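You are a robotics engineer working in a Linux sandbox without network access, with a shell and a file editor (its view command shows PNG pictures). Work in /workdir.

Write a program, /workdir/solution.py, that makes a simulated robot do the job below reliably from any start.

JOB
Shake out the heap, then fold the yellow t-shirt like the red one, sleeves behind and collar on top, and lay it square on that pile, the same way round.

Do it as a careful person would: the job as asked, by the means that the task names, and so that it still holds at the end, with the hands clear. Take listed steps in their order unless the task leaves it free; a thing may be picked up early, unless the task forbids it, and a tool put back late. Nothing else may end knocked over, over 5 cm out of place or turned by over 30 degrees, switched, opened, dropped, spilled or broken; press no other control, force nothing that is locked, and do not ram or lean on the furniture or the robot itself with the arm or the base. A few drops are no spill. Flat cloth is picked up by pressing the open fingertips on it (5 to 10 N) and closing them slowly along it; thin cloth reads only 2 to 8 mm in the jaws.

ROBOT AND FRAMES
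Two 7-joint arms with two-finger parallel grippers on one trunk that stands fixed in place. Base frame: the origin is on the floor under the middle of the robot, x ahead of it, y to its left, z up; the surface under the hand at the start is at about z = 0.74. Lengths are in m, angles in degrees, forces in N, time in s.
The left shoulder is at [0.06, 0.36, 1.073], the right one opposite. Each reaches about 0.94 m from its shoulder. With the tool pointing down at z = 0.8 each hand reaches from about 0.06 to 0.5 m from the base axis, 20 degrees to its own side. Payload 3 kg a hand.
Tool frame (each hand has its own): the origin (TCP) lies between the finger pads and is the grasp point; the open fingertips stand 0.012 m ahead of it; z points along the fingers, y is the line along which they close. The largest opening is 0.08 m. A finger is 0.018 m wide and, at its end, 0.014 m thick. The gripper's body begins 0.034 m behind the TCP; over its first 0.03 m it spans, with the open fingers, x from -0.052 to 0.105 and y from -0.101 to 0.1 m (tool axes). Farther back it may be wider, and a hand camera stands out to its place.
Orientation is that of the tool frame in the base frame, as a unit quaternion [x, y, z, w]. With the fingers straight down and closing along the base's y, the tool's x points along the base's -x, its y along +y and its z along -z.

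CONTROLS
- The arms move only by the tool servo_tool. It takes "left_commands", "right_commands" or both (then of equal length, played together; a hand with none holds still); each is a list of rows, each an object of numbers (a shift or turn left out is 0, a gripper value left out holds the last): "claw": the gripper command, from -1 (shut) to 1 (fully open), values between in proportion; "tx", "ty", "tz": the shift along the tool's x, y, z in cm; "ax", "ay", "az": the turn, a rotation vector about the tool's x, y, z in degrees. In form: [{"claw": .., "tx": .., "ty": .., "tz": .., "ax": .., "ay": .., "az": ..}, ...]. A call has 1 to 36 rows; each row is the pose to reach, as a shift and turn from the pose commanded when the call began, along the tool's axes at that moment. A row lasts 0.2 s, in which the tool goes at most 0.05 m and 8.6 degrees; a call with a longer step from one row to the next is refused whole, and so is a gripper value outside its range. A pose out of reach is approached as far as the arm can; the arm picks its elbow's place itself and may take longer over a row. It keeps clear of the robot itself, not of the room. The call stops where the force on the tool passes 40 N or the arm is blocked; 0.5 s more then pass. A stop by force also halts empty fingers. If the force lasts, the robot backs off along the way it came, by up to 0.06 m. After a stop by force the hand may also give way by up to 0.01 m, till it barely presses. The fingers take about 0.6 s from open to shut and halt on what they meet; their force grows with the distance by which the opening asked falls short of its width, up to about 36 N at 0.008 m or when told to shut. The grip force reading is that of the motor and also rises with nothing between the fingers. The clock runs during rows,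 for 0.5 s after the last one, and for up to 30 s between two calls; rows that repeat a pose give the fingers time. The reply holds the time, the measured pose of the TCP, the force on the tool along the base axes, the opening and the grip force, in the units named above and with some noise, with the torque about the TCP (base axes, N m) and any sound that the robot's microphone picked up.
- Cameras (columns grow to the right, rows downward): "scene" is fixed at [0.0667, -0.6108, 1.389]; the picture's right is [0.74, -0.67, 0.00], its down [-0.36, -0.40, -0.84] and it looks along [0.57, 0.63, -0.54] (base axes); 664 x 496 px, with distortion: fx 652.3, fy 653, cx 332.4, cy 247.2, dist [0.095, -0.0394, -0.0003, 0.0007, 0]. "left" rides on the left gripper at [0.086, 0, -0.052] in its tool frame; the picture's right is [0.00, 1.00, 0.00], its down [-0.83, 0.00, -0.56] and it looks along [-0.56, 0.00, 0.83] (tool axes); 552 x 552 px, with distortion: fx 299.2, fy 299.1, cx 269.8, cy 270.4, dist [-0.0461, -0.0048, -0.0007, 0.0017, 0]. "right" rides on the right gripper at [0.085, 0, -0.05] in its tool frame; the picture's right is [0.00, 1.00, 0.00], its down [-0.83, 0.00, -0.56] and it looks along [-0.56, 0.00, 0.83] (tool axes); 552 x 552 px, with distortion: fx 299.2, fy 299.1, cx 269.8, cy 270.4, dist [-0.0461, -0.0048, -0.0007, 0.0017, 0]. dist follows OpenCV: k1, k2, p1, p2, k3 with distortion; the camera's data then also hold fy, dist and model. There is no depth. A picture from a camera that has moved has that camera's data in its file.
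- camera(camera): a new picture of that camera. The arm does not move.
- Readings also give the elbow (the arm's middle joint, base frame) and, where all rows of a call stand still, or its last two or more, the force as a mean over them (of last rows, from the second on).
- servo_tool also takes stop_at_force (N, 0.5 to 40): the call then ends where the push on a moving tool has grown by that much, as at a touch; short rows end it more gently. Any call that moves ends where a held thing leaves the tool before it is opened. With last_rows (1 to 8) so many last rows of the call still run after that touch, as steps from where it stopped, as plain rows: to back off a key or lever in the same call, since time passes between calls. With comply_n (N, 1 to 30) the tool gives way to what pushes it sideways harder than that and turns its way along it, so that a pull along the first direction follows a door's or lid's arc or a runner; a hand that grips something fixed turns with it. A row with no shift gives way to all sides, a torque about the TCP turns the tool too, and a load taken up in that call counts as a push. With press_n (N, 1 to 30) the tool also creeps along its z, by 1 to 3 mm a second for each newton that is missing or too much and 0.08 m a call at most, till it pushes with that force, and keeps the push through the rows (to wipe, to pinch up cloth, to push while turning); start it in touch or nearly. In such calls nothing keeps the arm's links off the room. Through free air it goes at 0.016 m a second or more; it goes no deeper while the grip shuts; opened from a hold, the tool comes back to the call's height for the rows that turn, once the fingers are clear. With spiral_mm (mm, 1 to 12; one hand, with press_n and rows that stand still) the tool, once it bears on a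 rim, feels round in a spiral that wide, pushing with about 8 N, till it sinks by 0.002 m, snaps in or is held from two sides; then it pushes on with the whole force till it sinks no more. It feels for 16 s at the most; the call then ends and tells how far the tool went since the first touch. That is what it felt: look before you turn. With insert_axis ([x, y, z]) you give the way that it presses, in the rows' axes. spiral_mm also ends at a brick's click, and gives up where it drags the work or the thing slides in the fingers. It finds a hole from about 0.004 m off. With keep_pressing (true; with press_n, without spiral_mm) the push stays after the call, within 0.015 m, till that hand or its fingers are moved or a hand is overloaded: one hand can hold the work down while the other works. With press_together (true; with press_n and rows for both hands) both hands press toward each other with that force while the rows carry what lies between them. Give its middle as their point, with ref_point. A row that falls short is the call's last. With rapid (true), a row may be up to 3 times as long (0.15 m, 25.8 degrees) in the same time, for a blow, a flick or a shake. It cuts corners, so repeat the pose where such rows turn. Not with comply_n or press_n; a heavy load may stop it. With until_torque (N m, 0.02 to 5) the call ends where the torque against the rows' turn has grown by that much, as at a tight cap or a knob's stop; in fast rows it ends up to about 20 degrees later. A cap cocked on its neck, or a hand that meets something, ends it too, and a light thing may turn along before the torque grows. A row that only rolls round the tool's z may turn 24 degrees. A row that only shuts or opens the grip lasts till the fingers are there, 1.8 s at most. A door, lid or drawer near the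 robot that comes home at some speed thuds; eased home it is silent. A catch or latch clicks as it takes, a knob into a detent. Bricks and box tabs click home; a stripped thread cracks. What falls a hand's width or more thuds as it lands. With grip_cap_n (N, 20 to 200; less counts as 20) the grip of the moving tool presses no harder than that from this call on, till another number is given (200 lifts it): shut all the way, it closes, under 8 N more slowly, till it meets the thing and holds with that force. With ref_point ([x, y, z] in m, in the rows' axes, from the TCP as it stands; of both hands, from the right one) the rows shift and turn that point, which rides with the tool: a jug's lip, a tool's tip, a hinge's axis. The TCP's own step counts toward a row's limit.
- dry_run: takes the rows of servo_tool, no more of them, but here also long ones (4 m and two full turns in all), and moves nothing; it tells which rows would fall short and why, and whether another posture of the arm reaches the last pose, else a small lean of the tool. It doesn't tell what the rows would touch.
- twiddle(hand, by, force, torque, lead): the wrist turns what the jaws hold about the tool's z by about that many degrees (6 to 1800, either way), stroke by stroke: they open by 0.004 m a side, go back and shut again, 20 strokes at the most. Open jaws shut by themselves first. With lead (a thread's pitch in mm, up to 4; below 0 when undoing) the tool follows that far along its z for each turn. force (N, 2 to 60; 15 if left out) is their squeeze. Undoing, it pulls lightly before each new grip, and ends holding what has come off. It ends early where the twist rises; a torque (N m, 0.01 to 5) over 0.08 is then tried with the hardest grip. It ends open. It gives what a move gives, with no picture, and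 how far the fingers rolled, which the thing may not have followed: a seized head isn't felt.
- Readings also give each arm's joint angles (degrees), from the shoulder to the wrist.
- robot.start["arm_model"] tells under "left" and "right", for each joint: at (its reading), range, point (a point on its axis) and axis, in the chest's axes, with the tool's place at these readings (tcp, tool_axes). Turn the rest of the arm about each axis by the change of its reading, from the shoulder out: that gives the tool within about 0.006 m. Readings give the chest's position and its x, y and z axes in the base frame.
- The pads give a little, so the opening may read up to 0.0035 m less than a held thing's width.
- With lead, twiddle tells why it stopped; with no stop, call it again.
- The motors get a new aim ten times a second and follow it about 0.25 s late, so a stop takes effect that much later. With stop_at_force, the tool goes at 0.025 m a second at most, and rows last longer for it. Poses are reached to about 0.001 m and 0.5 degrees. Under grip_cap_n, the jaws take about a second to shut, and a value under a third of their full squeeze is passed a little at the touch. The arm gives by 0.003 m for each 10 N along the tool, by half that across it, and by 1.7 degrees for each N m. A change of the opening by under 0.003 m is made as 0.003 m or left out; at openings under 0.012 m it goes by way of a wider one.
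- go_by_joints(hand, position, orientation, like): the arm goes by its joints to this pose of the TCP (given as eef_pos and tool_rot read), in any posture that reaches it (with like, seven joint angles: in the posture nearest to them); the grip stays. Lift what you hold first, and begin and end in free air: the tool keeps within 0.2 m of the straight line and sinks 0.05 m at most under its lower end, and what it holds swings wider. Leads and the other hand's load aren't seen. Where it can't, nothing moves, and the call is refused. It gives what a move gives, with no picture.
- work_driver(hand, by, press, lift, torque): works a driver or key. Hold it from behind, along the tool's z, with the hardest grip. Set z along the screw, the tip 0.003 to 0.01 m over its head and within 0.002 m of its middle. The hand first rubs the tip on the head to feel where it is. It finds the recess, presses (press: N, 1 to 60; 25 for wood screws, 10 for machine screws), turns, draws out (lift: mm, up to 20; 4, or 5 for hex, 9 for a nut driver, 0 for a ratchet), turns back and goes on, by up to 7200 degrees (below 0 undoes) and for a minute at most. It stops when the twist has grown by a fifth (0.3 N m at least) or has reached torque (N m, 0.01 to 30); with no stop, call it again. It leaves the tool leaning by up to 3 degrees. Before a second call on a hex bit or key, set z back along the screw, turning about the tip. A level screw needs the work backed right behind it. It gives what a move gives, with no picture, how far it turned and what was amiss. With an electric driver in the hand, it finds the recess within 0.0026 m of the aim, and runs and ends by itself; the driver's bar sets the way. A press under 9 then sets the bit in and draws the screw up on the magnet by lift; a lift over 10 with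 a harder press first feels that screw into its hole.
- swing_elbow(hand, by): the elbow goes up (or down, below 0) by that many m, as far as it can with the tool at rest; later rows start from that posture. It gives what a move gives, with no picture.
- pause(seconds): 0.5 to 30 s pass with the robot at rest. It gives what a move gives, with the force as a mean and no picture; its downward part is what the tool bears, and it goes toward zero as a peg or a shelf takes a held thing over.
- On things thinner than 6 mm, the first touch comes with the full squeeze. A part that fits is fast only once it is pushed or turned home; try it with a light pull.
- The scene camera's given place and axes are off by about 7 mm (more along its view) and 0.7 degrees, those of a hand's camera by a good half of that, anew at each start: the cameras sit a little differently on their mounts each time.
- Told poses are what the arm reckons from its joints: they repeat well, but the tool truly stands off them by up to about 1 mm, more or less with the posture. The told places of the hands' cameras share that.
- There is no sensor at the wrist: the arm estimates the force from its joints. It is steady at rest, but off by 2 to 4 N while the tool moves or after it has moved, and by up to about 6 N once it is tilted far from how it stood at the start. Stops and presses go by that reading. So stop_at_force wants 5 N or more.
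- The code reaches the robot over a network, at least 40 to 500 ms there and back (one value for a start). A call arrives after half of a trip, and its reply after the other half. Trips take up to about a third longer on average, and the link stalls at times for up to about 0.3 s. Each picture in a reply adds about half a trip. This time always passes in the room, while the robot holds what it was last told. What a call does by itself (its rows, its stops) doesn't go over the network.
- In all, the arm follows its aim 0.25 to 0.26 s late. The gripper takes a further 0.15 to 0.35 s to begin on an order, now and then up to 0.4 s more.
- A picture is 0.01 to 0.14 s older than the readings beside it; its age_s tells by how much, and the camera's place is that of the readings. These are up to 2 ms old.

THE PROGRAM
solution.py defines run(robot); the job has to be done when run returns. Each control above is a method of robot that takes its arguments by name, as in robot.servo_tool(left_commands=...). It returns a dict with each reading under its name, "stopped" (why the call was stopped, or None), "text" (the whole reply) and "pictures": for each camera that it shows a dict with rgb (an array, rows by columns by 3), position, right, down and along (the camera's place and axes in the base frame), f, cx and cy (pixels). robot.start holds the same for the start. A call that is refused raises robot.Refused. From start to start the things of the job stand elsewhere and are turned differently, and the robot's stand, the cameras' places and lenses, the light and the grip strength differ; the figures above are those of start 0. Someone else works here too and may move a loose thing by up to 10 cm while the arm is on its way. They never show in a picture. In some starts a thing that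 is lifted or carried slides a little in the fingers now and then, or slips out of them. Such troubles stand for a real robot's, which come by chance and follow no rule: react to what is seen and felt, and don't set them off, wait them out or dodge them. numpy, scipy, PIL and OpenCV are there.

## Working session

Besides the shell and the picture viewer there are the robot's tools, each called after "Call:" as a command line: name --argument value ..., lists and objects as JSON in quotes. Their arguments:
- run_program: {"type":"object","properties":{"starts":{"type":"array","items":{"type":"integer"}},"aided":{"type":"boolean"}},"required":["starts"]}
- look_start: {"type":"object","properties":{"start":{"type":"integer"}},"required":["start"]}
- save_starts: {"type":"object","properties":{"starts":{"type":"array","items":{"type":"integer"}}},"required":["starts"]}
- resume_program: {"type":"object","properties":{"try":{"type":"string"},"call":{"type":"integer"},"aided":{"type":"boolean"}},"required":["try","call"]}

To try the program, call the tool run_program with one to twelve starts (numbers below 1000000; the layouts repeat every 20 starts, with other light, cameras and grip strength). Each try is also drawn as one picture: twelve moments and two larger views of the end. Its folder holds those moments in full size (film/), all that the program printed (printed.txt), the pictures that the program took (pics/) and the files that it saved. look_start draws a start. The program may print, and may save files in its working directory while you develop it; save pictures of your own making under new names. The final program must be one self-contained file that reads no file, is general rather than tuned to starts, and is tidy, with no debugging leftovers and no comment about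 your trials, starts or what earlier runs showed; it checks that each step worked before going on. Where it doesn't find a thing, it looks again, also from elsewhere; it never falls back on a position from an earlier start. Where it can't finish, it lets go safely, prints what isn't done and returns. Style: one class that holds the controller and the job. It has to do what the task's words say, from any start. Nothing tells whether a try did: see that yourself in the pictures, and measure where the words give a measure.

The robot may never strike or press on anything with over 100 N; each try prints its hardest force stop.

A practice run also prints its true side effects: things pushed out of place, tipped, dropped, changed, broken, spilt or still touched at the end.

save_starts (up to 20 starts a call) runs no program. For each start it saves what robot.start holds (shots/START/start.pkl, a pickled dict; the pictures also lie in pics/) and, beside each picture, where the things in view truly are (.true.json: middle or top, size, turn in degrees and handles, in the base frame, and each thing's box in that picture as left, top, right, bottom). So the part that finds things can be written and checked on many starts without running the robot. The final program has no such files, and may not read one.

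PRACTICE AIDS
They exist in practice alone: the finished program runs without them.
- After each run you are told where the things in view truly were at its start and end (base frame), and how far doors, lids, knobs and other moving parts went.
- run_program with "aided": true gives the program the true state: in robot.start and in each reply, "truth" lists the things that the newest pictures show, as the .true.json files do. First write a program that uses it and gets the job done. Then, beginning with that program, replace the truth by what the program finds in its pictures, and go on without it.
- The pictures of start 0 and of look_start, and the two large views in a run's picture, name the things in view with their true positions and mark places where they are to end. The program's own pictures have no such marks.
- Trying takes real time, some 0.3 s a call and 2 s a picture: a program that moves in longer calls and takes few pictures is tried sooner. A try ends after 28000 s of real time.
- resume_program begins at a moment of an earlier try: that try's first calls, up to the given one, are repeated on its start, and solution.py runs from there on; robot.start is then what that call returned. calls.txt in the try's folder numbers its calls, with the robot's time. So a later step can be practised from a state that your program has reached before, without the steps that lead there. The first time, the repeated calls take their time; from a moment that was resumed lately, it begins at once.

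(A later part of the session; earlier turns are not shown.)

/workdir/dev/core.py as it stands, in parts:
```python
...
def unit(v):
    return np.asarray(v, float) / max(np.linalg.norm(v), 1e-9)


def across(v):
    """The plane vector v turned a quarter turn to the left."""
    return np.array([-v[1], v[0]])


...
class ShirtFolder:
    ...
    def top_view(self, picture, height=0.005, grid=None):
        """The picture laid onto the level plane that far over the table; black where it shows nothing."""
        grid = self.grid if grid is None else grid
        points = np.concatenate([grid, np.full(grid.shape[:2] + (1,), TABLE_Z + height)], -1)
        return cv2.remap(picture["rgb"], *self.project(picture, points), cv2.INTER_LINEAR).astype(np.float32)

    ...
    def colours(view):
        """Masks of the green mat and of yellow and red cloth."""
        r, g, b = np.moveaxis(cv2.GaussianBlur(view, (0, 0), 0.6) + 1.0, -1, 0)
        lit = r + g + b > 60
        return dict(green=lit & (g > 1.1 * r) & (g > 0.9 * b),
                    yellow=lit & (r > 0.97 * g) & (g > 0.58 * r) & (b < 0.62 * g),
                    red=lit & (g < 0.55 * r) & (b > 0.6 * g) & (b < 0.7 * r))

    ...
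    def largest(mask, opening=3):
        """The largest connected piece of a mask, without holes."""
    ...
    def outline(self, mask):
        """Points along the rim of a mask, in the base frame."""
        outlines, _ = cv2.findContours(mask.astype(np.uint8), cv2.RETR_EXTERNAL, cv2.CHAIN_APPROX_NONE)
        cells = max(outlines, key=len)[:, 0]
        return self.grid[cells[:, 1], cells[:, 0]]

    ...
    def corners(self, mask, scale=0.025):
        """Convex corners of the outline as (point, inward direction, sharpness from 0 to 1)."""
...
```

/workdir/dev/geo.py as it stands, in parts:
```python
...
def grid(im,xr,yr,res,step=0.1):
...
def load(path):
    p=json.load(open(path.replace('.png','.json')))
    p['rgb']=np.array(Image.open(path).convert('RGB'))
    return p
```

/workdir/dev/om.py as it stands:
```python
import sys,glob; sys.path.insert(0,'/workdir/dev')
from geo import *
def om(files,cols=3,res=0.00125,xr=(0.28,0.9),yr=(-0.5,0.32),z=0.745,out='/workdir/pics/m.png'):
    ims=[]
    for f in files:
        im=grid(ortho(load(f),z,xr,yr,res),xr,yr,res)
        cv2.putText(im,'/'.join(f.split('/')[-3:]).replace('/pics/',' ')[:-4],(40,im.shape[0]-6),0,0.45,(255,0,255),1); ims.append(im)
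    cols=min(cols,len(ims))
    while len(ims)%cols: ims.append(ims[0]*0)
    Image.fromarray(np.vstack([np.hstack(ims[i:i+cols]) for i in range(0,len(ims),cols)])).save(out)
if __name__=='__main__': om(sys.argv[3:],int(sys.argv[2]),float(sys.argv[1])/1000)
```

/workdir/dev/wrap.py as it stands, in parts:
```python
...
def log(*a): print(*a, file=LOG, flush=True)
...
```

View /workdir/pics/m.png

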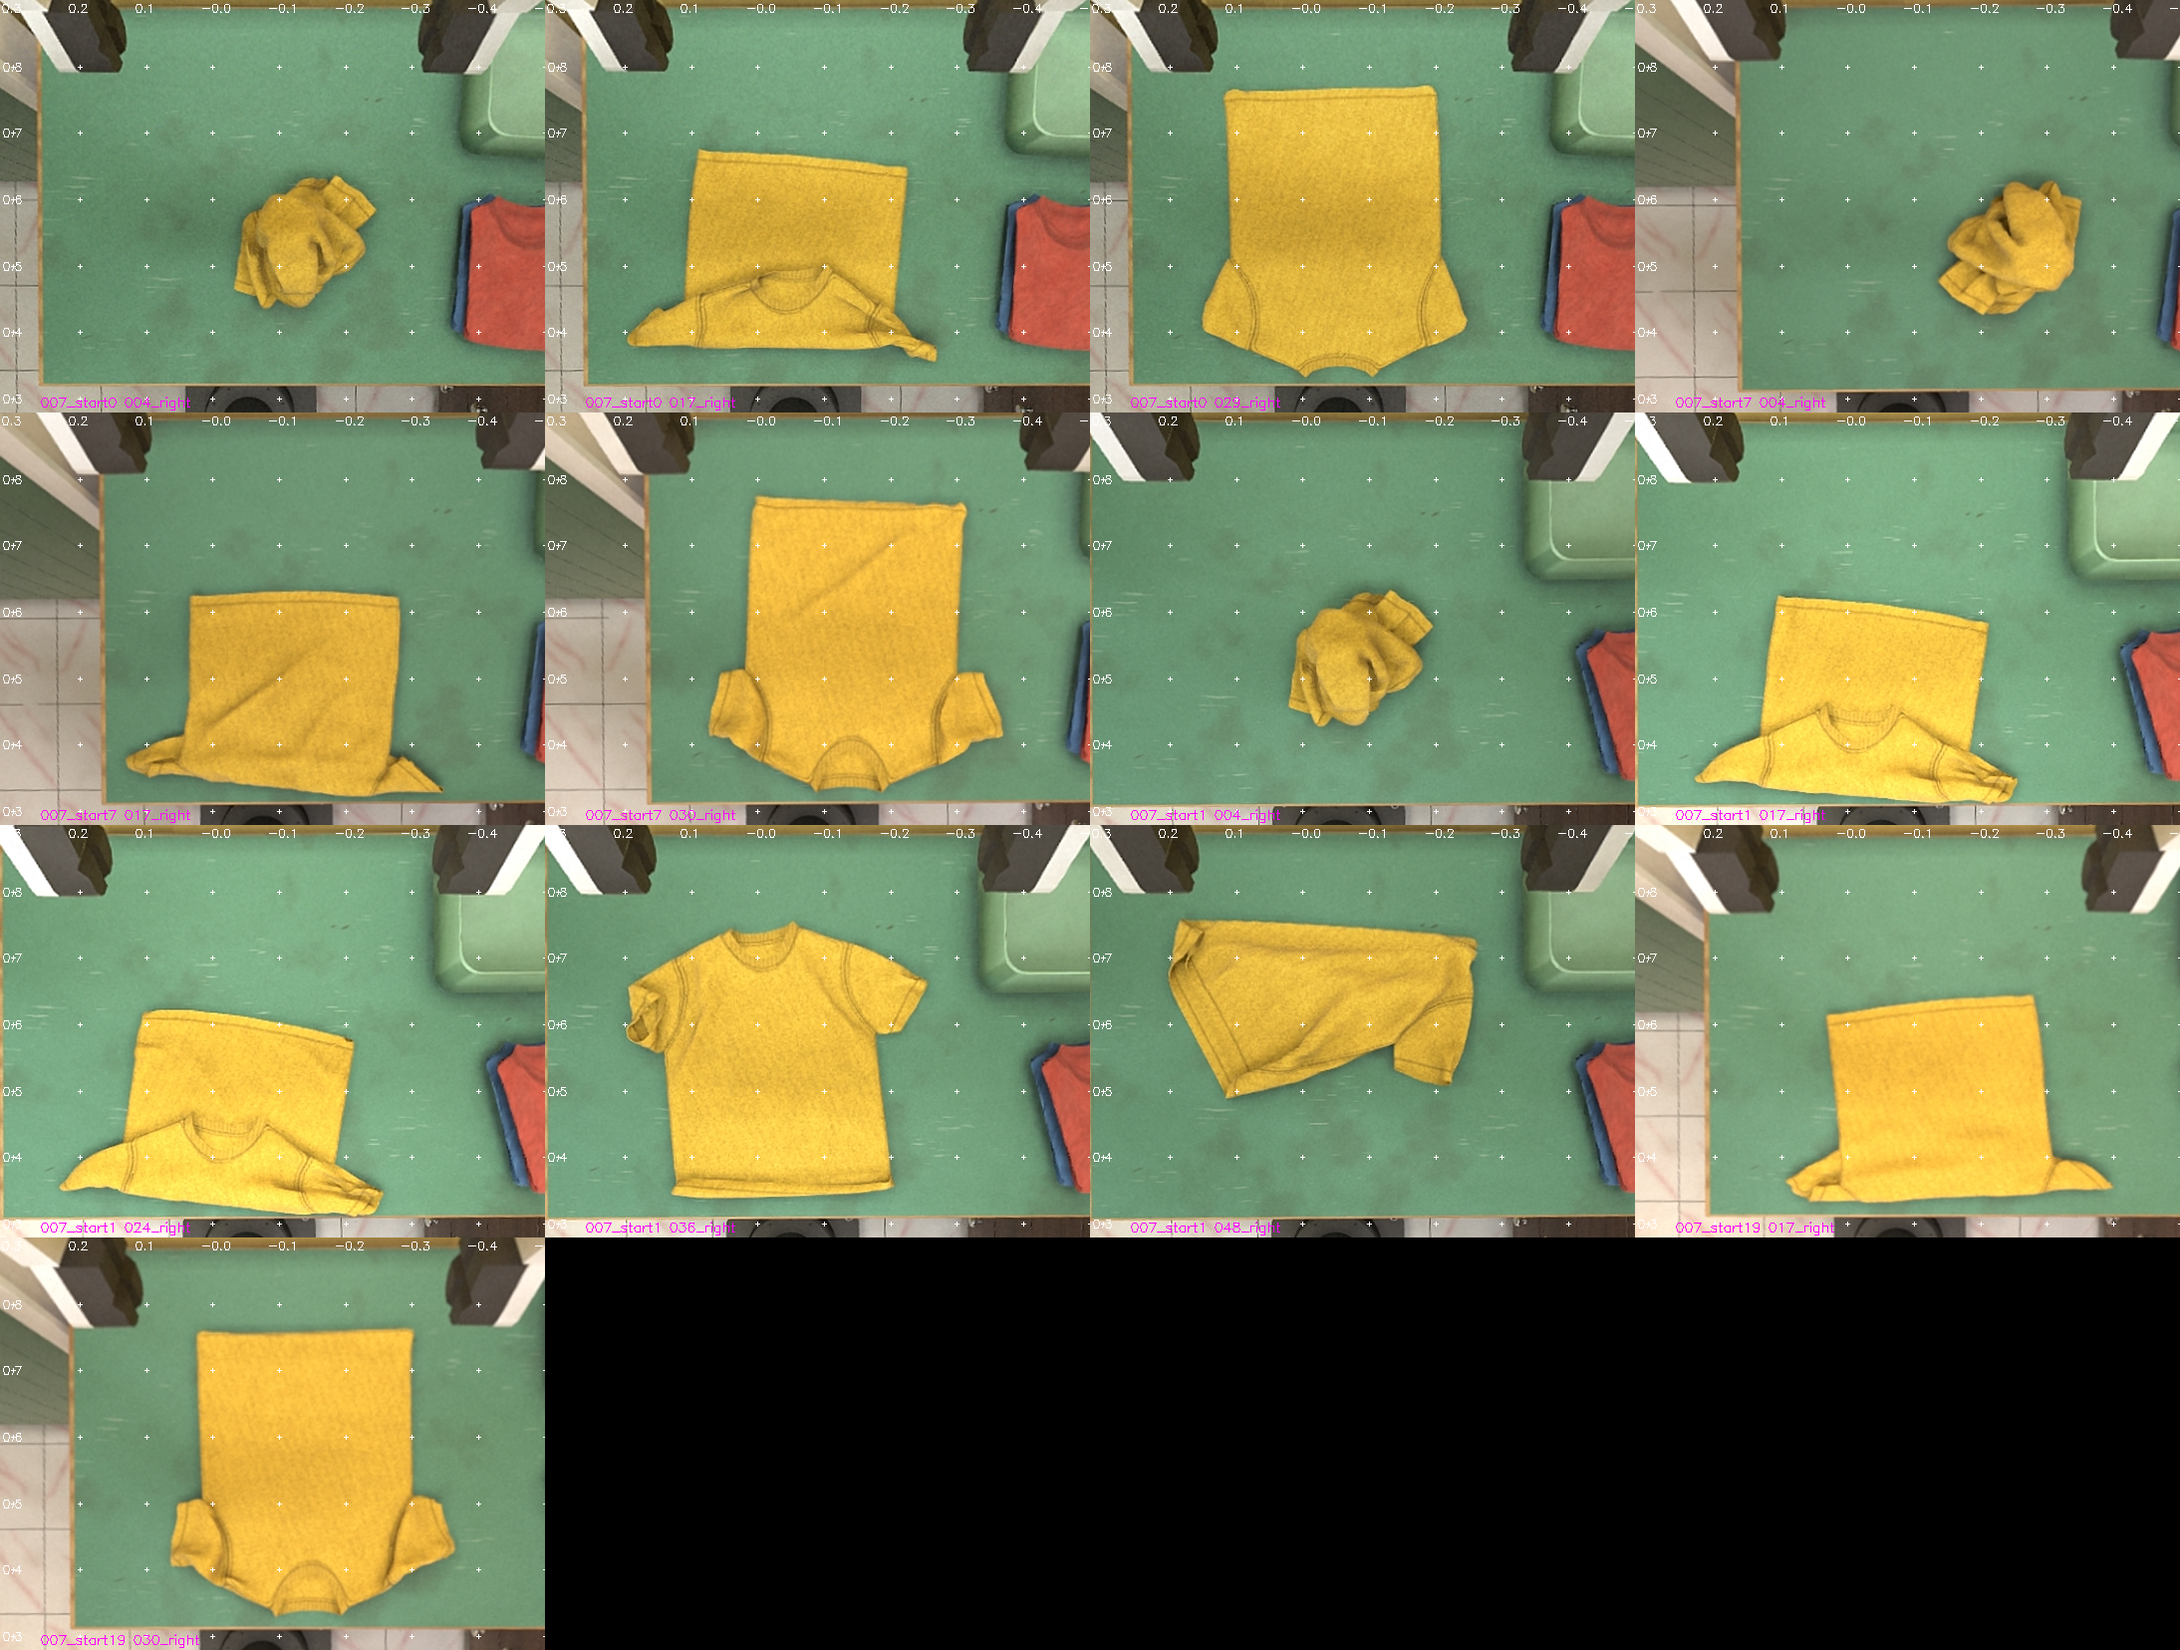

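```bash
cd /workdir; grep -l "left the\|slip\|slid" runs/*/log.txt; cat > dev/ev1.py <<'EOF'
import sys,glob,pickle,os; sys.path.insert(0,'/workdir/dev')
import numpy as np, cv2, geo
exec(open('/workdir/dev/core.py').read())
class R: start=pickle.load(open('/workdir/shots/0/start.pkl','rb'))
f=ShirtFolder(R)
def shots(run):
    if not os.path.exists(run+'/shots.pkl'): return
    S=pickle.load(open(run+'/shots.pkl','rb')); F=[p for p in sorted(glob.glob(run+'/pics/*.png')) if '/000_' not in p]
    for s,p in zip(S,F):
        if s['cam']=='right' and 'overview' in s['who'] and 'survey' not in s['who']: yield p,s
def stitch(pic,edge):
    """edge: outline points in order, with the cloth on their left"""
    from scipy.ndimage import gaussian_filter1d
    edge=gaussian_filter1d(edge,4,axis=0,mode='nearest')[10:-10]
    t=np.gradient(edge,axis=0); t/=np.linalg.norm(t,axis=1)[:,None]+1e-9
    n=np.c_[-t[:,1],t[:,0]]
    d=np.arange(0.004,0.028,0.001)
    L=f.top_view(pic,0.005,edge[:,None]+n[:,None]*d[None,:,None])[...,1]
    L=np.log(L+5)
    parts=np.array([p.mean(0) for p in np.array_split(L,8)])
    dip=np.minimum(parts[:,:-8],parts[:,8:])-parts[:,4:-4]
    return np.median(dip.max(1)), d[4:-4][dip.argmax(1)]
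for run in sorted(glob.glob('/workdir/runs/00[79]_*')+glob.glob('/workdir/runs/01[0-4]_*')):
    for p,s in shots(run):
        pic=geo.load(p); view=f.top_view(pic)
        x=f.grid[...,0]
        mask=f.largest(f.colours(view)['yellow']&(x<0.82)&(x>0.27)&(f.grid[...,1]<0.25))
        rim=f.outline(mask); cs=f.corners(mask)
        area=0.5*np.sum(rim[:,0]*np.roll(rim[:,1],-1)-rim[:,1]*np.roll(rim[:,0],-1))
        if area<0: rim=rim[::-1]
        o=[o for o in s['truth'] if 'yellow' in o['name']][0] if s['truth'] else None
        H=np.array(o['own_corners'])[:2,:2]
        idx=[int(np.argmin(np.linalg.norm(rim-c[0],axis=1))) for c in cs]
        out=[]
        for i in idx:
            for j in idx:
                L=np.linalg.norm(rim[i]-rim[j])
                if not 0.24<L<0.37: continue
                e=np.roll(rim,-i,0)[:(j-i)%len(rim)+1]
                dev=np.abs((e-rim[i])@across(unit(rim[j]-rim[i]))).max()
                if dev>0.035: continue
                err=min(np.linalg.norm(H-[rim[i],rim[j]],axis=1).max(),np.linalg.norm(H[::-1]-[rim[i],rim[j]],axis=1).max())
                sc,dd=stitch(pic,e)
                out.append(f"{'HEM' if err<0.03 else ''}[L{L:.3f} dev{dev:.3f} s{sc:.3f} d{np.median(dd)*1000:.0f}]")
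        print(p[14:],o['lies_open'],*out)
EOF
python3 dev/ev1.py
```

```text
runs/012_start0/log.txt
runs/013_start0/log.txt
runs/015_start0/log.txt
runs/016_start0/log.txt
runs/017_start0/log.txt
007_start0/pics/004_right.png 0.2
007_start0/pics/017_right.png 0.68 HEM[L0.313 dev0.007 s0.133 d15]
007_start0/pics/029_right.png 0.93 [L0.351 dev0.030 s0.005 d20] HEM[L0.314 dev0.008 s0.113 d14] [L0.367 dev0.021 s0.009 d14] [L0.268 dev0.030 s0.024 d14] [L0.250 dev0.028 s0.028 d14]
007_start1/pics/004_right.png 0.2
007_start1/pics/017_right.png 0.66 HEM[L0.317 dev0.009 s0.128 d15]
007_start1/pics/024_right.png 0.66 HEM[L0.317 dev0.016 s0.137 d15]
007_start1/pics/036_right.png 0.91 HEM[L0.332 dev0.012 s0.102 d14] [L0.320 dev0.030 s0.015 d16] [L0.260 dev0.024 s0.006 d14]
007_start1/pics/048_right.png 0.64
007_start10/pics/004_right.png 0.2
007_start17/pics/004_right.png 0.2
007_start17/pics/017_right.png 0.66 HEM[L0.306 dev0.009 s0.095 d14]
007_start17/pics/029_right.png 0.92 HEM[L0.320 dev0.008 s0.002 d16] [L0.362 dev0.029 s0.010 d18] [L0.264 dev0.031 s0.018 d18] [L0.364 dev0.026 s0.003 d20] [L0.258 dev0.027 s0.021 d16]
007_start17/pics/041_right.png 0.85 [L0.314 dev0.007 s0.106 d10] [L0.259 dev0.030 s0.002 d14] [L0.321 dev0.024 s0.010 d16] [L0.328 dev0.033 s0.011 d16] [L0.261 dev0.030 s0.006 d14]
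007_start17/pics/053_right.png 0.63 HEM[L0.288 dev0.007 s0.099 d22]
007_start19/pics/004_right.png 0.2
007_start19/pics/017_right.png 0.69 HEM[L0.310 dev0.009 s0.101 d16]
007_start19/pics/030_right.png 0.94 [L0.262 dev0.029 s0.027 d14] HEM[L0.320 dev0.006 s0.005 d18] [L0.356 dev0.028 s0.005 d18] [L0.262 dev0.032 s0.006 d20] [L0.287 dev0.032 s0.030 d16]
007_start2/pics/004_right.png 0.2
007_start3/pics/004_right.png 0.2
007_start4/pics/004_right.png 0.2
007_start4/pics/016_right.png 0.49 [L0.331 dev0.022 s0.015 d18] [L0.275 dev0.013 s0.098 d15] [L0.292 dev0.027 s0.008 d19]
007_start4/pics/029_right.png 0.45
007_start4/pics/042_right.png 0.81 [L0.309 dev0.030 s0.012 d17] HEM[L0.315 dev0.012 s0.109 d13] [L0.352 dev0.034 s0.011 d14] [L0.262 dev0.032 s0.014 d15] [L0.269 dev0.027 s0.001 d18]
007_start4/pics/054_right.png 0.92 HEM[L0.293 dev0.004 s0.083 d21] [L0.261 dev0.032 s0.016 d15] [L0.364 dev0.025 s0.012 d14] [L0.284 dev0.029 s0.011 d17]
007_start5/pics/004_right.png 0.2
007_start6/pics/004_right.png 0.2
007_start7/pics/004_right.png 0.2
007_start7/pics/017_right.png 0.66 HEM[L0.304 dev0.007 s0.111 d16] [L0.249 dev0.033 s0.009 d16]
007_start7/pics/030_right.png 0.94 HEM[L0.312 dev0.004 s0.084 d11] [L0.363 dev0.031 s0.005 d14] [L0.272 dev0.033 s0.012 d16] [L0.274 dev0.032 s0.018 d16] [L0.294 dev0.028 s0.020 d14]
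007_start8/pics/004_right.png 0.2
009_start0/pics/069_right.png 0.31
012_start0/pics/080_right.png 0.31
014_start0/pics/068_right.png 0.29
```

```bash
cd /workdir; grep -h "left the\|slip" runs/*/log.txt | cut -c1-300 | head; python3 dev/om.py 1.5 4 $(ls runs/007_start17/pics/*_right.png runs/007_start4/pics/*_right.png | grep -v -e 000_ -e 002_ -e 004_)
```

```text
(no output)
```

View /workdir/pics/m.png

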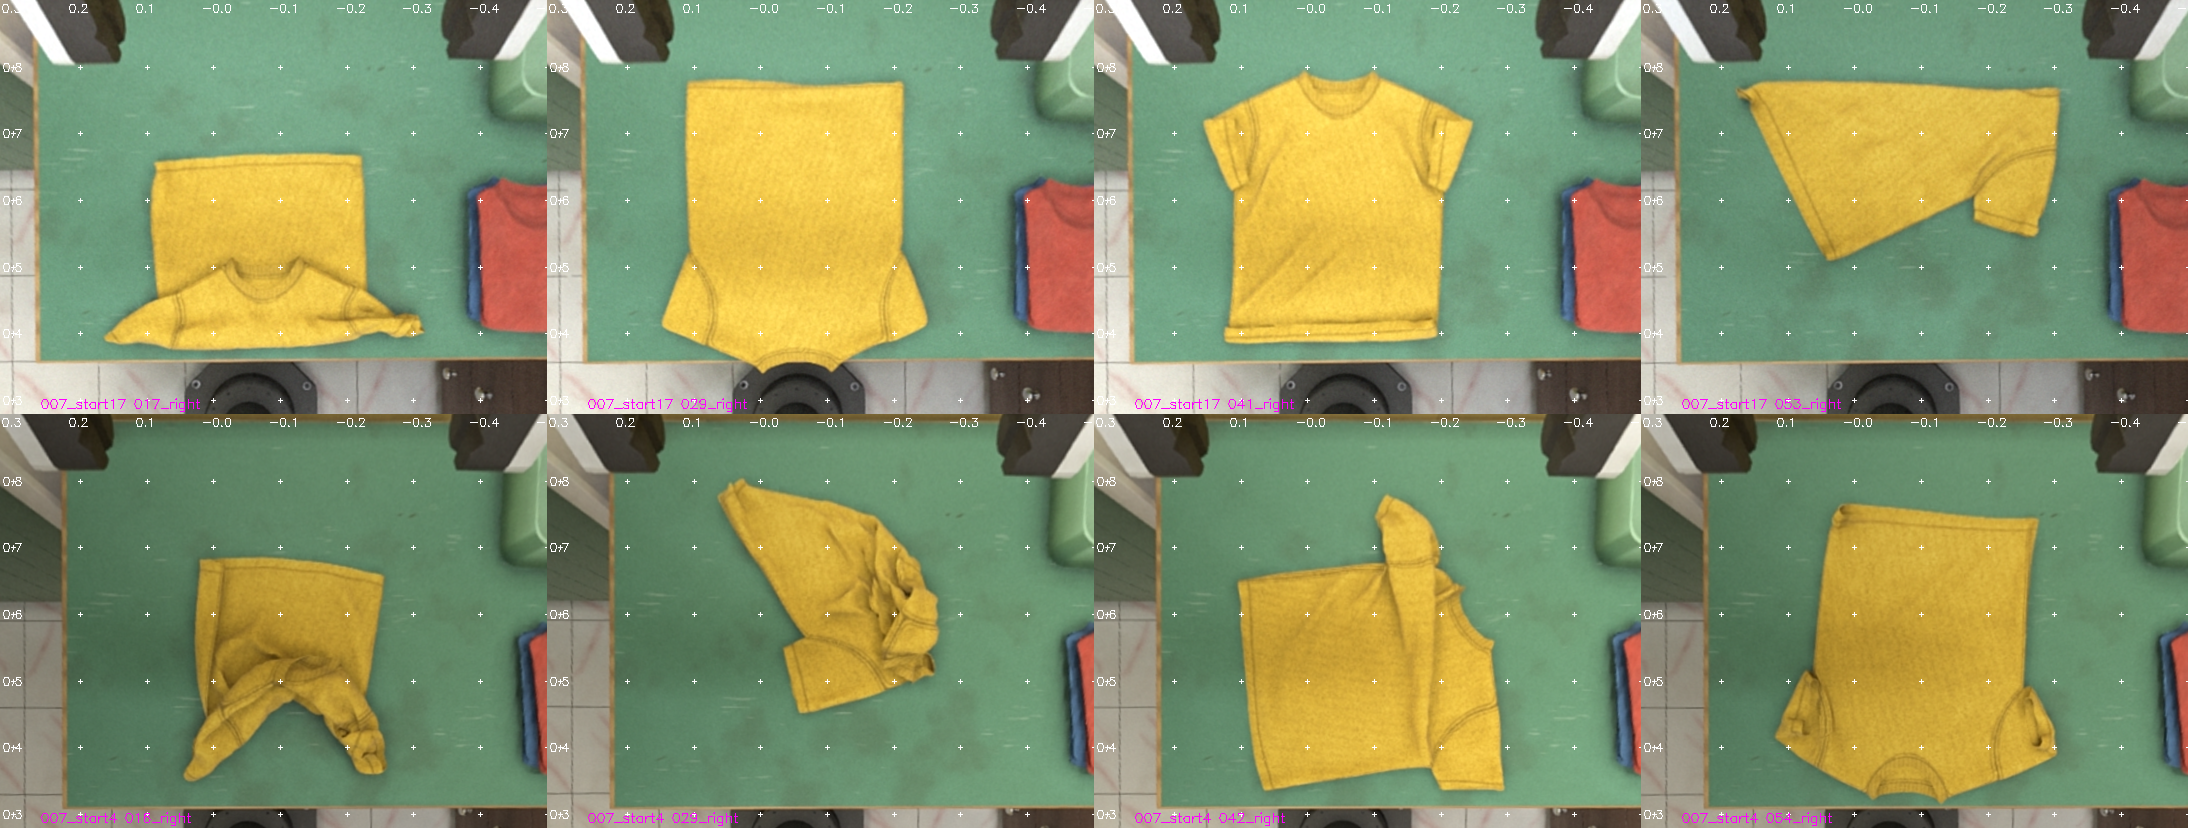

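```bash
cd /workdir; cut -c1-260 runs/007_start4/log.txt | sed -n 5,50p; cut -c1-200 runs/007_start1/log.txt | sed -n 15,24p
```

```text
4 CAM right ['overview', 'see_shirt'] 0.2 top 0.851 [[0.451, -0.185, 0.741], [0.523, -0.176, 0.741], [0.58, -0.279, 0.741], [0.475, -0.104, 0.741]] [0.614, -0.202, 0.745]
pair [ 0.58  -0.276] [ 0.469 -0.094]
5 pinch/spread t=6.4 r=15 L[0.47,-0.094,0.773] F[-0.2,-1.2,-0.3] g40.1 R[0.579,-0.278,0.772] F[-0.2,0.9,1.4] g40.1 
6 pinch/spread t=10.1 r=65 L[0.471,-0.094,0.754] F[-0.9,1.1,8.5] g4.1 R[0.579,-0.277,0.755] F[-0.7,-0.7,7.4] g3.1 
7 spread t=13.0 r=130 L[0.515,-0.004,1.166] F[-4.1,-0.3,-1.4] g3.8 R[0.516,-0.211,1.167] F[-0.9,2.4,-0.4] g3.1 
8 spread t=15.2 r=170 L[0.515,0.027,1.167] F[-0.7,0.3,1.0] g3.8 R[0.516,-0.241,1.167] F[0.8,0.7,0.4] g3.1 stopped in row 4 (left hand): the force on the tool changed by as much as was asked; the c
9 spread t=17.0 r=199 L[0.515,0.023,1.19] F[-0.5,-0.5,-1.6] g3.8 R[0.515,-0.237,1.19] F[0.0,0.3,-1.1] g3.1 
10 spread t=21.6 r=272 L[0.363,0.024,0.77] F[-0.5,-1.9,-0.9] g3.8 R[0.363,-0.235,0.77] F[1.2,1.0,-0.3] g3.1 
11 let_go/spread t=23.7 r=301 L[0.362,0.024,0.87] F[0.0,0.3,0.0] g39.8 R[0.363,-0.235,0.87] F[1.6,1.6,0.5] g40.1 
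12 overview/see_shirt t=26.6 r=307 L[0.399,0.419,1.1] F[-1.1,-1.0,-0.8] g79.9 R[0.544,-0.105,1.231] F[-0.3,-0.4,1.9] g79.9 
13 CAM right ['overview', 'see_shirt'] 0.49 top 0.8 [[0.671, -0.021, 0.756], [0.657, -0.26, 0.742], [0.391, -0.249, 0.741], [0.365, 0.019, 0.757]] [0.535, -0.14, 0.776]
pair [0.669 0.008] [ 0.377 -0.23 ]
14 pinch/spread t=30.3 r=323 L[0.668,0.008,0.771] F[-1.6,-1.9,-1.1] g39.8 R[0.374,-0.23,0.772] F[1.4,0.7,1.8] g40.1 
15 pinch/spread t=34.0 r=361 L[0.67,0.007,0.754] F[1.6,-1.2,6.7] g4.6 R[0.374,-0.23,0.755] F[-3.0,0.1,9.3] g3.1 
16 spread t=36.9 r=390 L[0.515,0.079,1.167] F[-0.4,-0.6,-1.6] g4.3 R[0.515,-0.291,1.169] F[0.2,0.7,0.7] g2.9 
17 spread t=40.5 r=423 L[0.514,0.141,1.169] F[-2.0,-4.1,0.4] g4.3 R[0.515,-0.354,1.17] F[0.1,4.0,0.1] g2.9 stopped in row 8 (right hand): the force on the tool changed by as much as was asked; the 
18 spread t=42.2 r=441 L[0.514,0.137,1.19] F[0.0,-3.0,-0.8] g4.3 R[0.515,-0.349,1.189] F[0.9,3.7,0.3] g2.9 
19 spread t=46.1 r=471 L[0.734,0.139,0.771] F[-1.6,-3.8,0.0] g4.3 R[0.735,-0.348,0.773] F[0.8,3.7,0.0] g2.9 
20 let_go/spread t=48.9 r=490 L[0.734,0.138,0.871] F[-1.7,-1.2,0.4] g40.3 R[0.737,-0.349,0.872] F[0.1,0.5,0.7] g39.8 
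21 overview/see_shirt t=50.9 r=506 L[0.4,0.421,1.101] F[-0.9,-0.4,2.5] g79.9 R[0.544,-0.104,1.231] F[1.1,0.9,1.1] g79.9 
22 CAM right ['overview', 'see_shirt'] 0.45 top 0.806 [[0.779, 0.05, 0.745], [0.607, -0.135, 0.752], [0.673, -0.216, 0.766], [0.455, -0.074, 0.747]] [0.502, -0.222, 0.762]
pair [ 0.469 -0.068] [0.773 0.045]
23 pinch/spread t=54.1 r=519 L[0.772,0.046,0.768] F[-1.3,-0.8,1.4] g40.1 R[0.468,-0.068,0.771] F[-0.7,-0.6,0.3] g39.8 
24 pinch/spread t=57.8 r=541 L[0.772,0.045,0.755] F[-1.5,-1.7,6.0] g2.4 R[0.469,-0.068,0.754] F[-0.9,-0.8,9.6] g2.4 
25 spread t=60.9 r=560 L[0.514,0.053,1.167] F[-1.3,-1.2,-0.8] g2.4 R[0.515,-0.265,1.168] F[-0.3,1.8,0.3] g2.4 
26 spread t=63.6 r=574 L[0.513,0.092,1.168] F[-1.1,-5.2,0.6] g2.4 R[0.514,-0.304,1.169] F[0.2,4.4,0.1] g2.4 stopped in row 6 (left hand): the force on the tool changed by as much as was asked; the c
27 spread t=65.4 r=584 L[0.515,0.089,1.19] F[-1.2,-2.4,-1.0] g2.6 R[0.515,-0.3,1.189] F[2.0,4.4,0.0] g2.4 
28 spread t=69.2 r=603 L[0.364,0.088,0.771] F[-1.0,-3.0,0.6] g2.6 R[0.363,-0.301,0.771] F[0.8,4.2,-0.1] g2.4 
29 let_go/spread t=72.0 r=614 L[0.363,0.088,0.87] F[-1.4,-1.9,-0.1] g39.6 R[0.364,-0.301,0.87] F[1.2,1.7,0.5] g40.3 
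30 overview/see_shirt t=74.9 r=617 L[0.4,0.42,1.1] F[-0.1,-3.0,-1.3] g79.7 R[0.544,-0.106,1.229] F[0.7,0.3,1.0] g79.9 
31 CAM right ['overview', 'see_shirt'] 0.81 top 0.774 [[0.338, 0.058, 0.742], [0.646, 0.097, 0.752], [0.767, -0.131, 0.746], [0.347, -0.29, 0.754]] [0.594, -0.242, 0.746]
pair [0.352 0.054] [0.638 0.089]
32 pinch/spread t=77.7 r=621 L[0.634,0.088,0.772] F[-2.9,-2.1,1.1] g39.6 R[0.354,0.053,0.771] F[1.1,1.6,0.3] g40.1 
33 pinch/spread t=81.4 r=635 L[0.636,0.087,0.754] F[-0.6,-0.1,6.8] g6.2 R[0.354,0.053,0.755] F[-2.2,0.4,8.6] g1.7 
34 spread t=84.5 r=653 L[0.515,0.037,1.168] F[-0.8,-0.2,0.2] g2.4 R[0.514,-0.247,1.168] F[0.7,1.7,0.7] g1.7 
35 spread t=86.5 r=660 L[0.515,0.058,1.168] F[-1.1,-2.6,-0.2] g2.4 R[0.513,-0.268,1.168] F[0.9,4.0,1.0] g1.7 stopped in row 4 (left hand): the force on the tool changed by as much as was asked; the c
36 spread t=88.2 r=669 L[0.515,0.053,1.19] F[0.6,-4.9,-1.9] g2.4 R[0.515,-0.266,1.189] F[1.9,2.4,-0.2] g1.7 
37 spread t=92.2 r=688 L[0.734,0.056,0.77] F[-1.3,-4.1,0.7] g2.4 R[0.735,-0.264,0.772] F[-0.4,3.7,0.0] g1.9 
38 let_go/spread t=94.3 r=697 L[0.735,0.057,0.87] F[-1.3,0.0,-0.3] g40.6 R[0.735,-0.265,0.871] F[-0.3,1.5,-0.3] g39.8 
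39 overview/see_shirt t=97.1 r=699 L[0.4,0.421,1.1] F[-1.5,-0.6,0.3] g79.9 R[0.543,-0.106,1.231] F[1.1,0.2,2.2] g79.7 
40 CAM right ['overview', 'see_shirt'] 0.92 top 0.768 [[0.739, -0.271, 0.747], [0.754, 0.013, 0.761], [0.427, 0.078, 0.758], [0.402, -0.283, 0.765]] [0.334, -0.084, 0.742]
13 CAM right ['overview', 'see_shirt'] 0.66 top 0.768 [[0.626, 0.099, 0.75], [0.584, -0.216, 0.742], [0.342, -0.241, 0.746], [0.36, 0.2, 0.748]] [0.451, -0.025, 0.746]
pair [0.609 0.094] [ 0.572 -0.195]
14 pinch/spread t=29.8 r=342 L[0.608,0.093,0.772] F[-0.1,0.9,0.6] g39.8 R[0.571,-0.196,0.772] F[0.7,2.3,0.9] g39.7 
15 pinch/spread t=33.9 r=381 L[0.609,0.092,0.755] F[-2.1,2.5,8.6] g5.7 R[0.57,-0.195,0.755] F[0.7,0.9,4.3] g0.8 
16 let_go/spread t=36.6 r=397 L[0.608,0.093,0.85] F[-0.8,-0.2,0.0] g39.7 R[0.571,-0.194,0.854] F[0.4,1.0,0.6] g39.8 
17 overview/see_shirt t=39.2 r=400 L[0.399,0.421,1.1] F[-0.1,0.5,-0.5] g79.7 R[0.542,-0.1,1.23] F[0.6,1.3,0.0] g79.8 
18 CAM right ['overview', 'see_shirt'] 0.66 top 0.769 [[0.622, 0.101, 0.742], [0.576, -0.214, 0.749], [0.342, -0.24, 0.746], [0.367, 0.202, 0.748]] [0.454, -0.025, 0.748]
pair [0.604 0.09 ] [ 0.564 -0.196]
19 pinch/spread t=41.7 r=406 L[0.606,0.09,0.772] F[0.0,1.1,-1.8] g39.7 R[0.565,-0.195,0.772] F[-0.6,0.6,0.1] g39.8 
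20 pinch/spread t=46.0 r=442 L[0.606,0.09,0.755] F[-0.3,-0.9,7.2] g4.1 R[0.564,-0.194,0.754] F[0.9,-0.9,6.1] g3.0 
```

```bash
cd /workdir; ls runs/009_start0 runs/009_start0/pics runs/014_start0/pics runs/016_start0/pics runs/017_start0/pics | grep -v json | tr '\n' ' '; cut -c1-170 runs/009_start0/log.txt | head -40;  cut -c1-200 runs/014_start0/log.txt; cut -c1-200 runs/016_start0/log.txt
```

```text
runs/009_start0: calls.txt film film.png log.txt pics printed.txt shots.pkl solution.py  runs/009_start0/pics: 038_right.png 046_left.png 052_left.png 060_left.png 065_left.png 069_right.png  runs/014_start0/pics: 068_right.png  runs/016_start0/pics: 077_right.png 082_left.png 084_left.png 086_left.png 090_right.png 095_left.png  runs/017_start0/pics: 091_right.png 096_left.png 1 _run_code t=49.6 r=2 R[0.55,-0.3,1.049] F[-0.1,-0.3,-0.1] g79.4 
2 edge_pinch/flap t=52.1 r=5 L[0.728,0.11,0.767] F[-0.4,1.4,1.0] g35.2 
3 edge_pinch/flap t=55.2 r=32 L[0.73,0.095,0.755] F[-0.9,4.4,9.1] g3.6 
4 flap t=57.2 r=51 L[0.729,0.036,0.764] F[0.2,1.0,2.6] g3.6 
5 flap t=59.3 r=71 L[0.729,-0.014,0.884] F[-0.5,1.0,0.0] g29.6 
6 CAM right ['_run_code', '_run_module_as_main'] 0.86 top 0.768 [[0.756, 0.016, 0.755], [0.765, -0.197, 0.747], [0.405, -0.21, 0.743], [0.418, 0.129, 0.741]] [0.34, -0.05
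7 edge_pinch/flap t=61.6 r=80 L[0.446,0.13,0.768] F[-1.2,0.3,0.8] g34.6 
8 edge_pinch/flap t=64.7 r=108 L[0.447,0.115,0.756] F[0.9,3.7,7.5] g4.0 
9 flap t=66.7 r=127 L[0.439,-0.0,0.766] F[-0.3,0.3,1.8] g4.0 
10 flap t=68.8 r=143 L[0.436,-0.05,0.885] F[0.9,1.7,1.3] g29.8 
11 _run_code t=70.5 r=145 L[0.552,0.2,1.049] F[-1.0,0.2,1.1] g29.8 R[0.6,-0.25,0.999] F[-0.1,0.0,0.0] g79.4 
12 CAM left ['_run_code', '_run_module_as_main'] 0.76 top 0.771 [[0.765, 0.028, 0.748], [0.765, -0.197, 0.747], [0.405, -0.21, 0.743], [0.41, -0.005, 0.76]] [0.341, -0.05
13 edge_pinch/flap t=72.2 r=149 R[0.739,-0.187,0.769] F[-0.1,-0.3,-1.7] g35.2 
14 edge_pinch/flap t=75.4 r=173 R[0.74,-0.172,0.755] F[3.0,-2.1,8.2] g3.8 
15 flap t=77.4 r=186 R[0.733,-0.114,0.764] F[-0.1,-1.6,0.2] g3.8 
16 flap t=79.5 r=200 R[0.731,-0.064,0.883] F[-0.7,-0.5,-2.0] g29.8 
17 CAM left ['_run_code', '_run_module_as_main'] 0.67 top 0.771 [[0.767, 0.021, 0.748], [0.749, -0.087, 0.759], [0.416, -0.209, 0.743], [0.411, -0.005, 0.76]] [0.341, -0.
18 edge_pinch/flap t=81.7 r=210 R[0.458,-0.221,0.768] F[-0.7,-0.8,-1.1] g34.8 
19 edge_pinch/flap t=84.9 r=234 R[0.457,-0.206,0.756] F[-0.3,-2.7,6.2] g3.2 
20 flap t=86.8 r=250 R[0.442,-0.103,0.765] F[0.2,-0.4,0.4] g3.2 
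21 flap t=89.0 r=266 R[0.435,-0.052,0.884] F[-0.9,-0.9,-0.5] g30.2 
22 _run_code t=90.7 r=269 R[0.551,-0.301,1.049] F[-0.5,-0.6,-1.6] g30.2 
23 CAM left ['_run_code', '_run_module_as_main'] 0.59 top 0.772 [[0.767, 0.021, 0.748], [0.743, -0.066, 0.749], [0.405, -0.121, 0.76], [0.412, -0.004, 0.76]] [0.342, -0.0
24 edge_pinch/flap t=92.8 r=275 L[0.752,0.033,0.773] F[-1.3,0.0,-1.8] g35.0 R[0.757,-0.109,0.774] F[-0.3,0.2,-0.2] g35.2 
25 edge_pinch/flap t=96.5 r=305 L[0.739,0.029,0.759] F[2.5,1.3,7.4] g7.2 R[0.744,-0.106,0.758] F[1.3,0.2,7.5] g3.0 
26 flap t=99.7 r=332 L[0.384,0.019,0.775] F[-0.5,0.7,0.4] g3.0 R[0.388,-0.125,0.774] F[-1.5,-0.6,-0.6] g3.0 
27 CAM left ['flap', '_run_code'] 0.3 top 0.788 [[0.384, 0.011, 0.764], [0.381, -0.088, 0.765], [0.407, -0.12, 0.749], [0.42, -0.004, 0.757]] [0.347, -0.05, 0.742]
28 flap t=103.0 r=349 L[0.334,0.018,0.895] F[-0.9,0.0,-1.5] g30.0 R[0.338,-0.126,0.893] F[-1.0,0.0,-0.5] g30.0 
29 overview t=104.9 r=351 L[0.399,0.42,1.1] F[-1.7,1.3,0.6] g79.6 R[0.55,-0.098,1.229] F[-1.6,-0.8,-0.3] g80.0 
30 CAM right ['overview', '_run_code'] 0.31 top 0.786 [[0.365, 0.004, 0.753], [0.368, -0.092, 0.747], [0.409, -0.12, 0.752], [0.421, -0.006, 0.759]] [0.347, -0.05, 0.742]
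1 edge_pinch/flap t=92.5 r=7 L[0.362,0.021,0.774] F[-1.9,0.9,-0.2] g35.0 R[0.367,-0.125,0.775] F[-0.4,-0.8,0.2] g35.2 
2 edge_pinch/flap t=96.2 r=48 L[0.379,0.018,0.757] F[-4.2,-0.1,6.8] g1.7 R[0.384,-0.122,0.758] F[-2.6,-0.5,4.2] g1.9 
3 flap t=99.9 r=86 L[0.744,0.038,0.771] F[-1.4,1.5,1.6] g1.7 R[0.749,-0.114,0.774] F[-0.4,0.7,-0.7] g2.1 
4 flap t=102.2 r=108 L[0.793,0.04,0.89] F[-0.9,0.3,-0.2] g29.8 R[0.799,-0.112,0.894] F[-0.7,-0.2,-0.8] g30.0 
5 overview t=104.5 r=114 L[0.401,0.42,1.099] F[-1.1,0.1,-0.2] g79.6 R[0.55,-0.1,1.23] F[0.3,-1.2,-0.5] g79.6 
6 CAM right ['overview', '_run_code'] 0.29 top 0.782 [[0.768, 0.017, 0.752], [0.747, -0.071, 0.749], [0.673, -0.088, 0.757], [0.675, 0.012, 0.755]] [0.778, -0.041, 0.744]
1 slide t=107.5 r=5 R[0.476,-0.605,0.814] F[-1.1,0.0,-0.1] g79.6 
2 slide t=109.1 r=7 R[0.477,-0.58,0.762] F[-0.7,-0.9,-0.9] g79.6 
3 slide/_run_code t=115.0 r=21 R[0.407,-0.148,0.761] F[-1.3,-0.2,0.4] g79.6 
4 slide t=116.9 r=25 R[0.408,-0.209,0.934] F[-1.9,-0.1,-1.2] g79.6 
5 overview t=118.7 r=28 L[0.401,0.421,1.1] F[-0.2,1.5,-0.1] g79.6 R[0.521,-0.099,1.229] F[0.9,-0.3,0.0] g79.6 
6 CAM right ['overview', '_run_code'] 0.29 top 0.782 [[0.768, 0.017, 0.752], [0.747, -0.071, 0.749], [0.673, -0.088, 0.757], [0.675, 0.012, 0.755]] [0.778, -0.041, 0.744]
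pile 0.40778350830078125 -0.04723712056875229 0.20524266362190247 0.16973382234573364 2.602567434310913
7 edge_pinch t=121.0 r=40 L[0.578,0.028,0.778] F[-0.4,0.7,-0.6] g35.7 R[0.578,-0.12,0.777] F[-1.3,-0.3,-0.4] g36.3 
8 edge_pinch/_run_code t=124.8 r=109 L[0.593,0.024,0.761] F[-4.5,-0.5,7.2] g7.6 R[0.594,-0.116,0.761] F[-5.3,0.2,8.6] g7.8 
9 _run_code t=126.3 r=139 L[0.574,0.024,0.843] F[-0.5,1.4,-1.3] g4.7 R[0.574,-0.116,0.843] F[-0.7,-0.3,-0.1] g7.0 
10 CAM left ['_run_code', '_run_module_as_main'] 0.24 top 0.845 [[0.727, 0.012, 0.751], [0.705, -0.073, 0.748], [0.635, -0.088, 0.764], [0.634, 0.013, 0.76]] [0.732, -0.044, 0.748]
11 _run_code t=128.5 r=194 L[0.42,0.026,0.847] F[-2.0,1.4,-1.5] g4.7 R[0.427,-0.119,0.847] F[-0.2,-0.1,-0.2] g7.0 
12 CAM left ['_run_code', '_run_module_as_main'] 0.25 top 0.851 [[0.584, 0.018, 0.752], [0.568, -0.07, 0.749], [0.508, -0.09, 0.798], [0.503, 0.016, 0.795]] [0.59, -0.038, 0.746]
13 _run_code t=130.3 r=229 L[0.318,0.022,0.809] F[0.3,0.9,1.2] g4.9 R[0.324,-0.123,0.809] F[-0.4,0.4,1.1] g7.0 
14 CAM left ['_run_code', '_run_module_as_main'] 0.29 top 0.819 [[0.509, 0.028, 0.788], [0.492, -0.075, 0.79], [0.414, -0.091, 0.798], [0.409, 0.013, 0.793]] [0.509, -0.037, 0.789]
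15 _run_code t=132.1 r=256 L[0.346,0.024,0.928] F[-0.9,2.0,-0.5] g39.9 R[0.354,-0.123,0.928] F[0.0,0.2,-1.4] g40.1 
16 _run_code t=134.6 r=261 L[0.449,0.349,0.97] F[-0.5,0.3,-2.0] g39.9 R[0.499,-0.047,1.1] F[0.5,-1.5,-0.2] g80.0 
17 CAM right ['_run_code', '_run_module_as_main'] 0.3 top 0.817 [[0.509, 0.029, 0.788], [0.492, -0.075, 0.79], [0.414, -0.091, 0.797], [0.409, 0.012, 0.794]] [0.51, -0.037, 0.789]
18 slide t=136.8 r=265 R[0.402,0.096,0.814] F[1.6,0.5,-0.6] g80.0 
19 slide t=138.3 r=270 R[0.403,0.072,0.762] F[0.8,-0.5,-0.6] g80.0 
20 slide/_run_code t=140.1 r=298 R[0.396,0.018,0.766] F[1.8,-0.8,1.5] g80.0 stopped in row 6 (right hand): the force on the tool passed its limit at 40 N (the reading
21 CAM left ['slide', '_run_code'] 0.3 top 0.817 [[0.506, -0.003, 0.787], [0.498, -0.107, 0.79], [0.421, -0.13, 0.797], [0.407, -0.028, 0.794]] [0.512, -0.068, 0.79]
22 slide t=141.2 r=319 R[0.414,-0.037,0.77] F[1.6,0.6,-0.6] g80.0 stopped in row 3 (right hand): the force on the tool passed its limit at 40 N (the reading
```

```bash
cd /workdir; sed -n '/^def run/,$p' runs/009_start0/solution.py; sed -n '/^def run/,$p' runs/014_start0/solution.py;  sed -n '/^def run/,$p' runs/016_start0/solution.py; python3 -c "
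import sys; sys.path.insert(0,'dev')
from om import om
r='runs/009_start0/pics/'
om([r+'038_right.png',r+'046_left.png',r+'052_left.png',r+'060_left.png','runs/014_start0/pics/068_right.png','runs/016_start0/pics/077_right.png','runs/016_start0/pics/090_right.png'],4,0.0012,(0.25,0.85),(-0.3,0.2),0.75)"
```

```text
def run(robot):
    px,f=begin(robot)
    N=np.array([0.328,-0.053]); u=unit(np.array([0.7625,-0.038])-N); v=across(u)
    P=lambda a,b: N+a*u+b*v
    W=0.094; yaw=heading(u)
    try:
        f.go(right=dict(at=[0.55,-0.30,1.05],yaw=90,lean=(0,0)))
        flap(f,{'left':(P(0.405,0.16),P(0.405,2*W-0.16+0.018),yaw-180,None)})
        f.picture('right')
        flap(f,{'left':(P(0.125,0.19),P(0.11,2*W-0.19+0.022),yaw-180,None)})
        f.go(left=dict(at=[0.55,0.2,1.05],yaw=-90,lean=(0,0)),right=dict(at=[0.6,-0.25,1.0],yaw=150))
        f.picture('left')
        flap(f,{'right':(P(0.405,-0.16),P(0.405,-2*W+0.16-0.018),yaw+180,None)})
        f.picture('left')
        flap(f,{'right':(P(0.125,-0.185),P(0.11,-2*W+0.185-0.022),yaw+180,None)})
        f.go(right=dict(at=[0.55,-0.30,1.05],yaw=90,lean=(0,0)))
        f.picture('left')
        flap(f,{h:(P(0.44,SIDE[h]*0.072),P(0.03,SIDE[h]*0.072),yaw-SIDE[h]*90,np.array([0,-SIDE[h]*10.0])) for h in HANDS},rise=0.6,end=0.022,step=0.045,spy='left',top=0.022)
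        f.overview((0.56,-0.10))
    except Trouble as e: print('trouble',e)
def run(robot):
    px,f=begin(robot)
    N=np.array([0.328,-0.053]); u=unit(np.array([0.7625,-0.038])-N); v=across(u)
    P=lambda a,b: N+a*u+b*v
    yaw=heading(u)
    try:
        flap(f,{h:(P(0.022,SIDE[h]*0.073),P(0.45,SIDE[h]*0.075),yaw-SIDE[h]*90,np.array([8,-SIDE[h]*10.0])) for h in HANDS},inset=0.032,rise=0.6,end=0.018,step=0.045,top=0.022)
        f.overview((0.56,-0.10))
    except Trouble as e: print('trouble',e)
def run(robot):
    px,f=begin(robot)
    try:
        C0=np.array([0.486,-0.464])
        slide(f,course(C0,-5,[0.408,-0.042],0),1,15,step=0.02)
        C,H=pile(f,f.overview((0.53,-0.10)))
        if C[0]>0.42: return
        E=np.array([0.568,-0.046]); u=direction(0); v=across(u)
        L={h:np.array([0,-SIDE[h]*10.0]) for h in HANDS}
        edge_pinch(f,{h:(E+SIDE[h]*0.075*v,u,-SIDE[h]*90,L[h]) for h in HANDS},opening=0.036,inset=0.028,top=0.025,force=8)
        p={h:f.place(h) for h in HANDS}
        f.go(step=0.03,**{h:[dict(at=p[h]+d) for d in ([0.0,0,0.05],[-0.02,0,0.085])] for h in HANDS})
        f.picture('left')
        u=direction(H); v=across(u); top=0.782; half=(p['left'][1]-p['right'][1])/2+0.002
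        S=lambda h,s,z: dict(at=[*(C+u*(s-0.105)+SIDE[h]*half*v),top+z],yaw=H-SIDE[h]*90)
        f.go(step=0.03,**{h:[S(h,0.12,0.065)] for h in HANDS})
        f.picture('left')
        f.go(step=0.03,**{h:[S(h,0.06,0.05),S(h,0.018,0.026)] for h in HANDS})
        f.picture('left')
        cl=f.claw(0.04); ways={}
        for h in HANDS:
            p=f.place(h)
            ways[h]=[dict(at=p+[0,0,z],claw=cl) for z in (0.001,0.002,0.003)]+[dict(at=p+[*(-u*0.005),0.03]),dict(at=p+[*(u*0.03),0.12])]
        f.go(step=0.05,settle=0,**ways)
        f.go(left=dict(at=[0.45,0.35,0.97],yaw=-90,lean=(0,-30)),right=dict(at=[0.50,C[1],1.10],yaw=0,lean=(-22,0),claw=OPEN))
        f.picture('right')
        slide(f,course(C,H,C0,-5),-1,33,step=0.014,spy='left')
        f.go(left=f.rest_pose('left'),right=dict(at=[0.50,-0.46,1.10],yaw=0,lean=(-22,0),claw=OPEN))
        f.picture('right')
    except Trouble as e: print('trouble',e)
```

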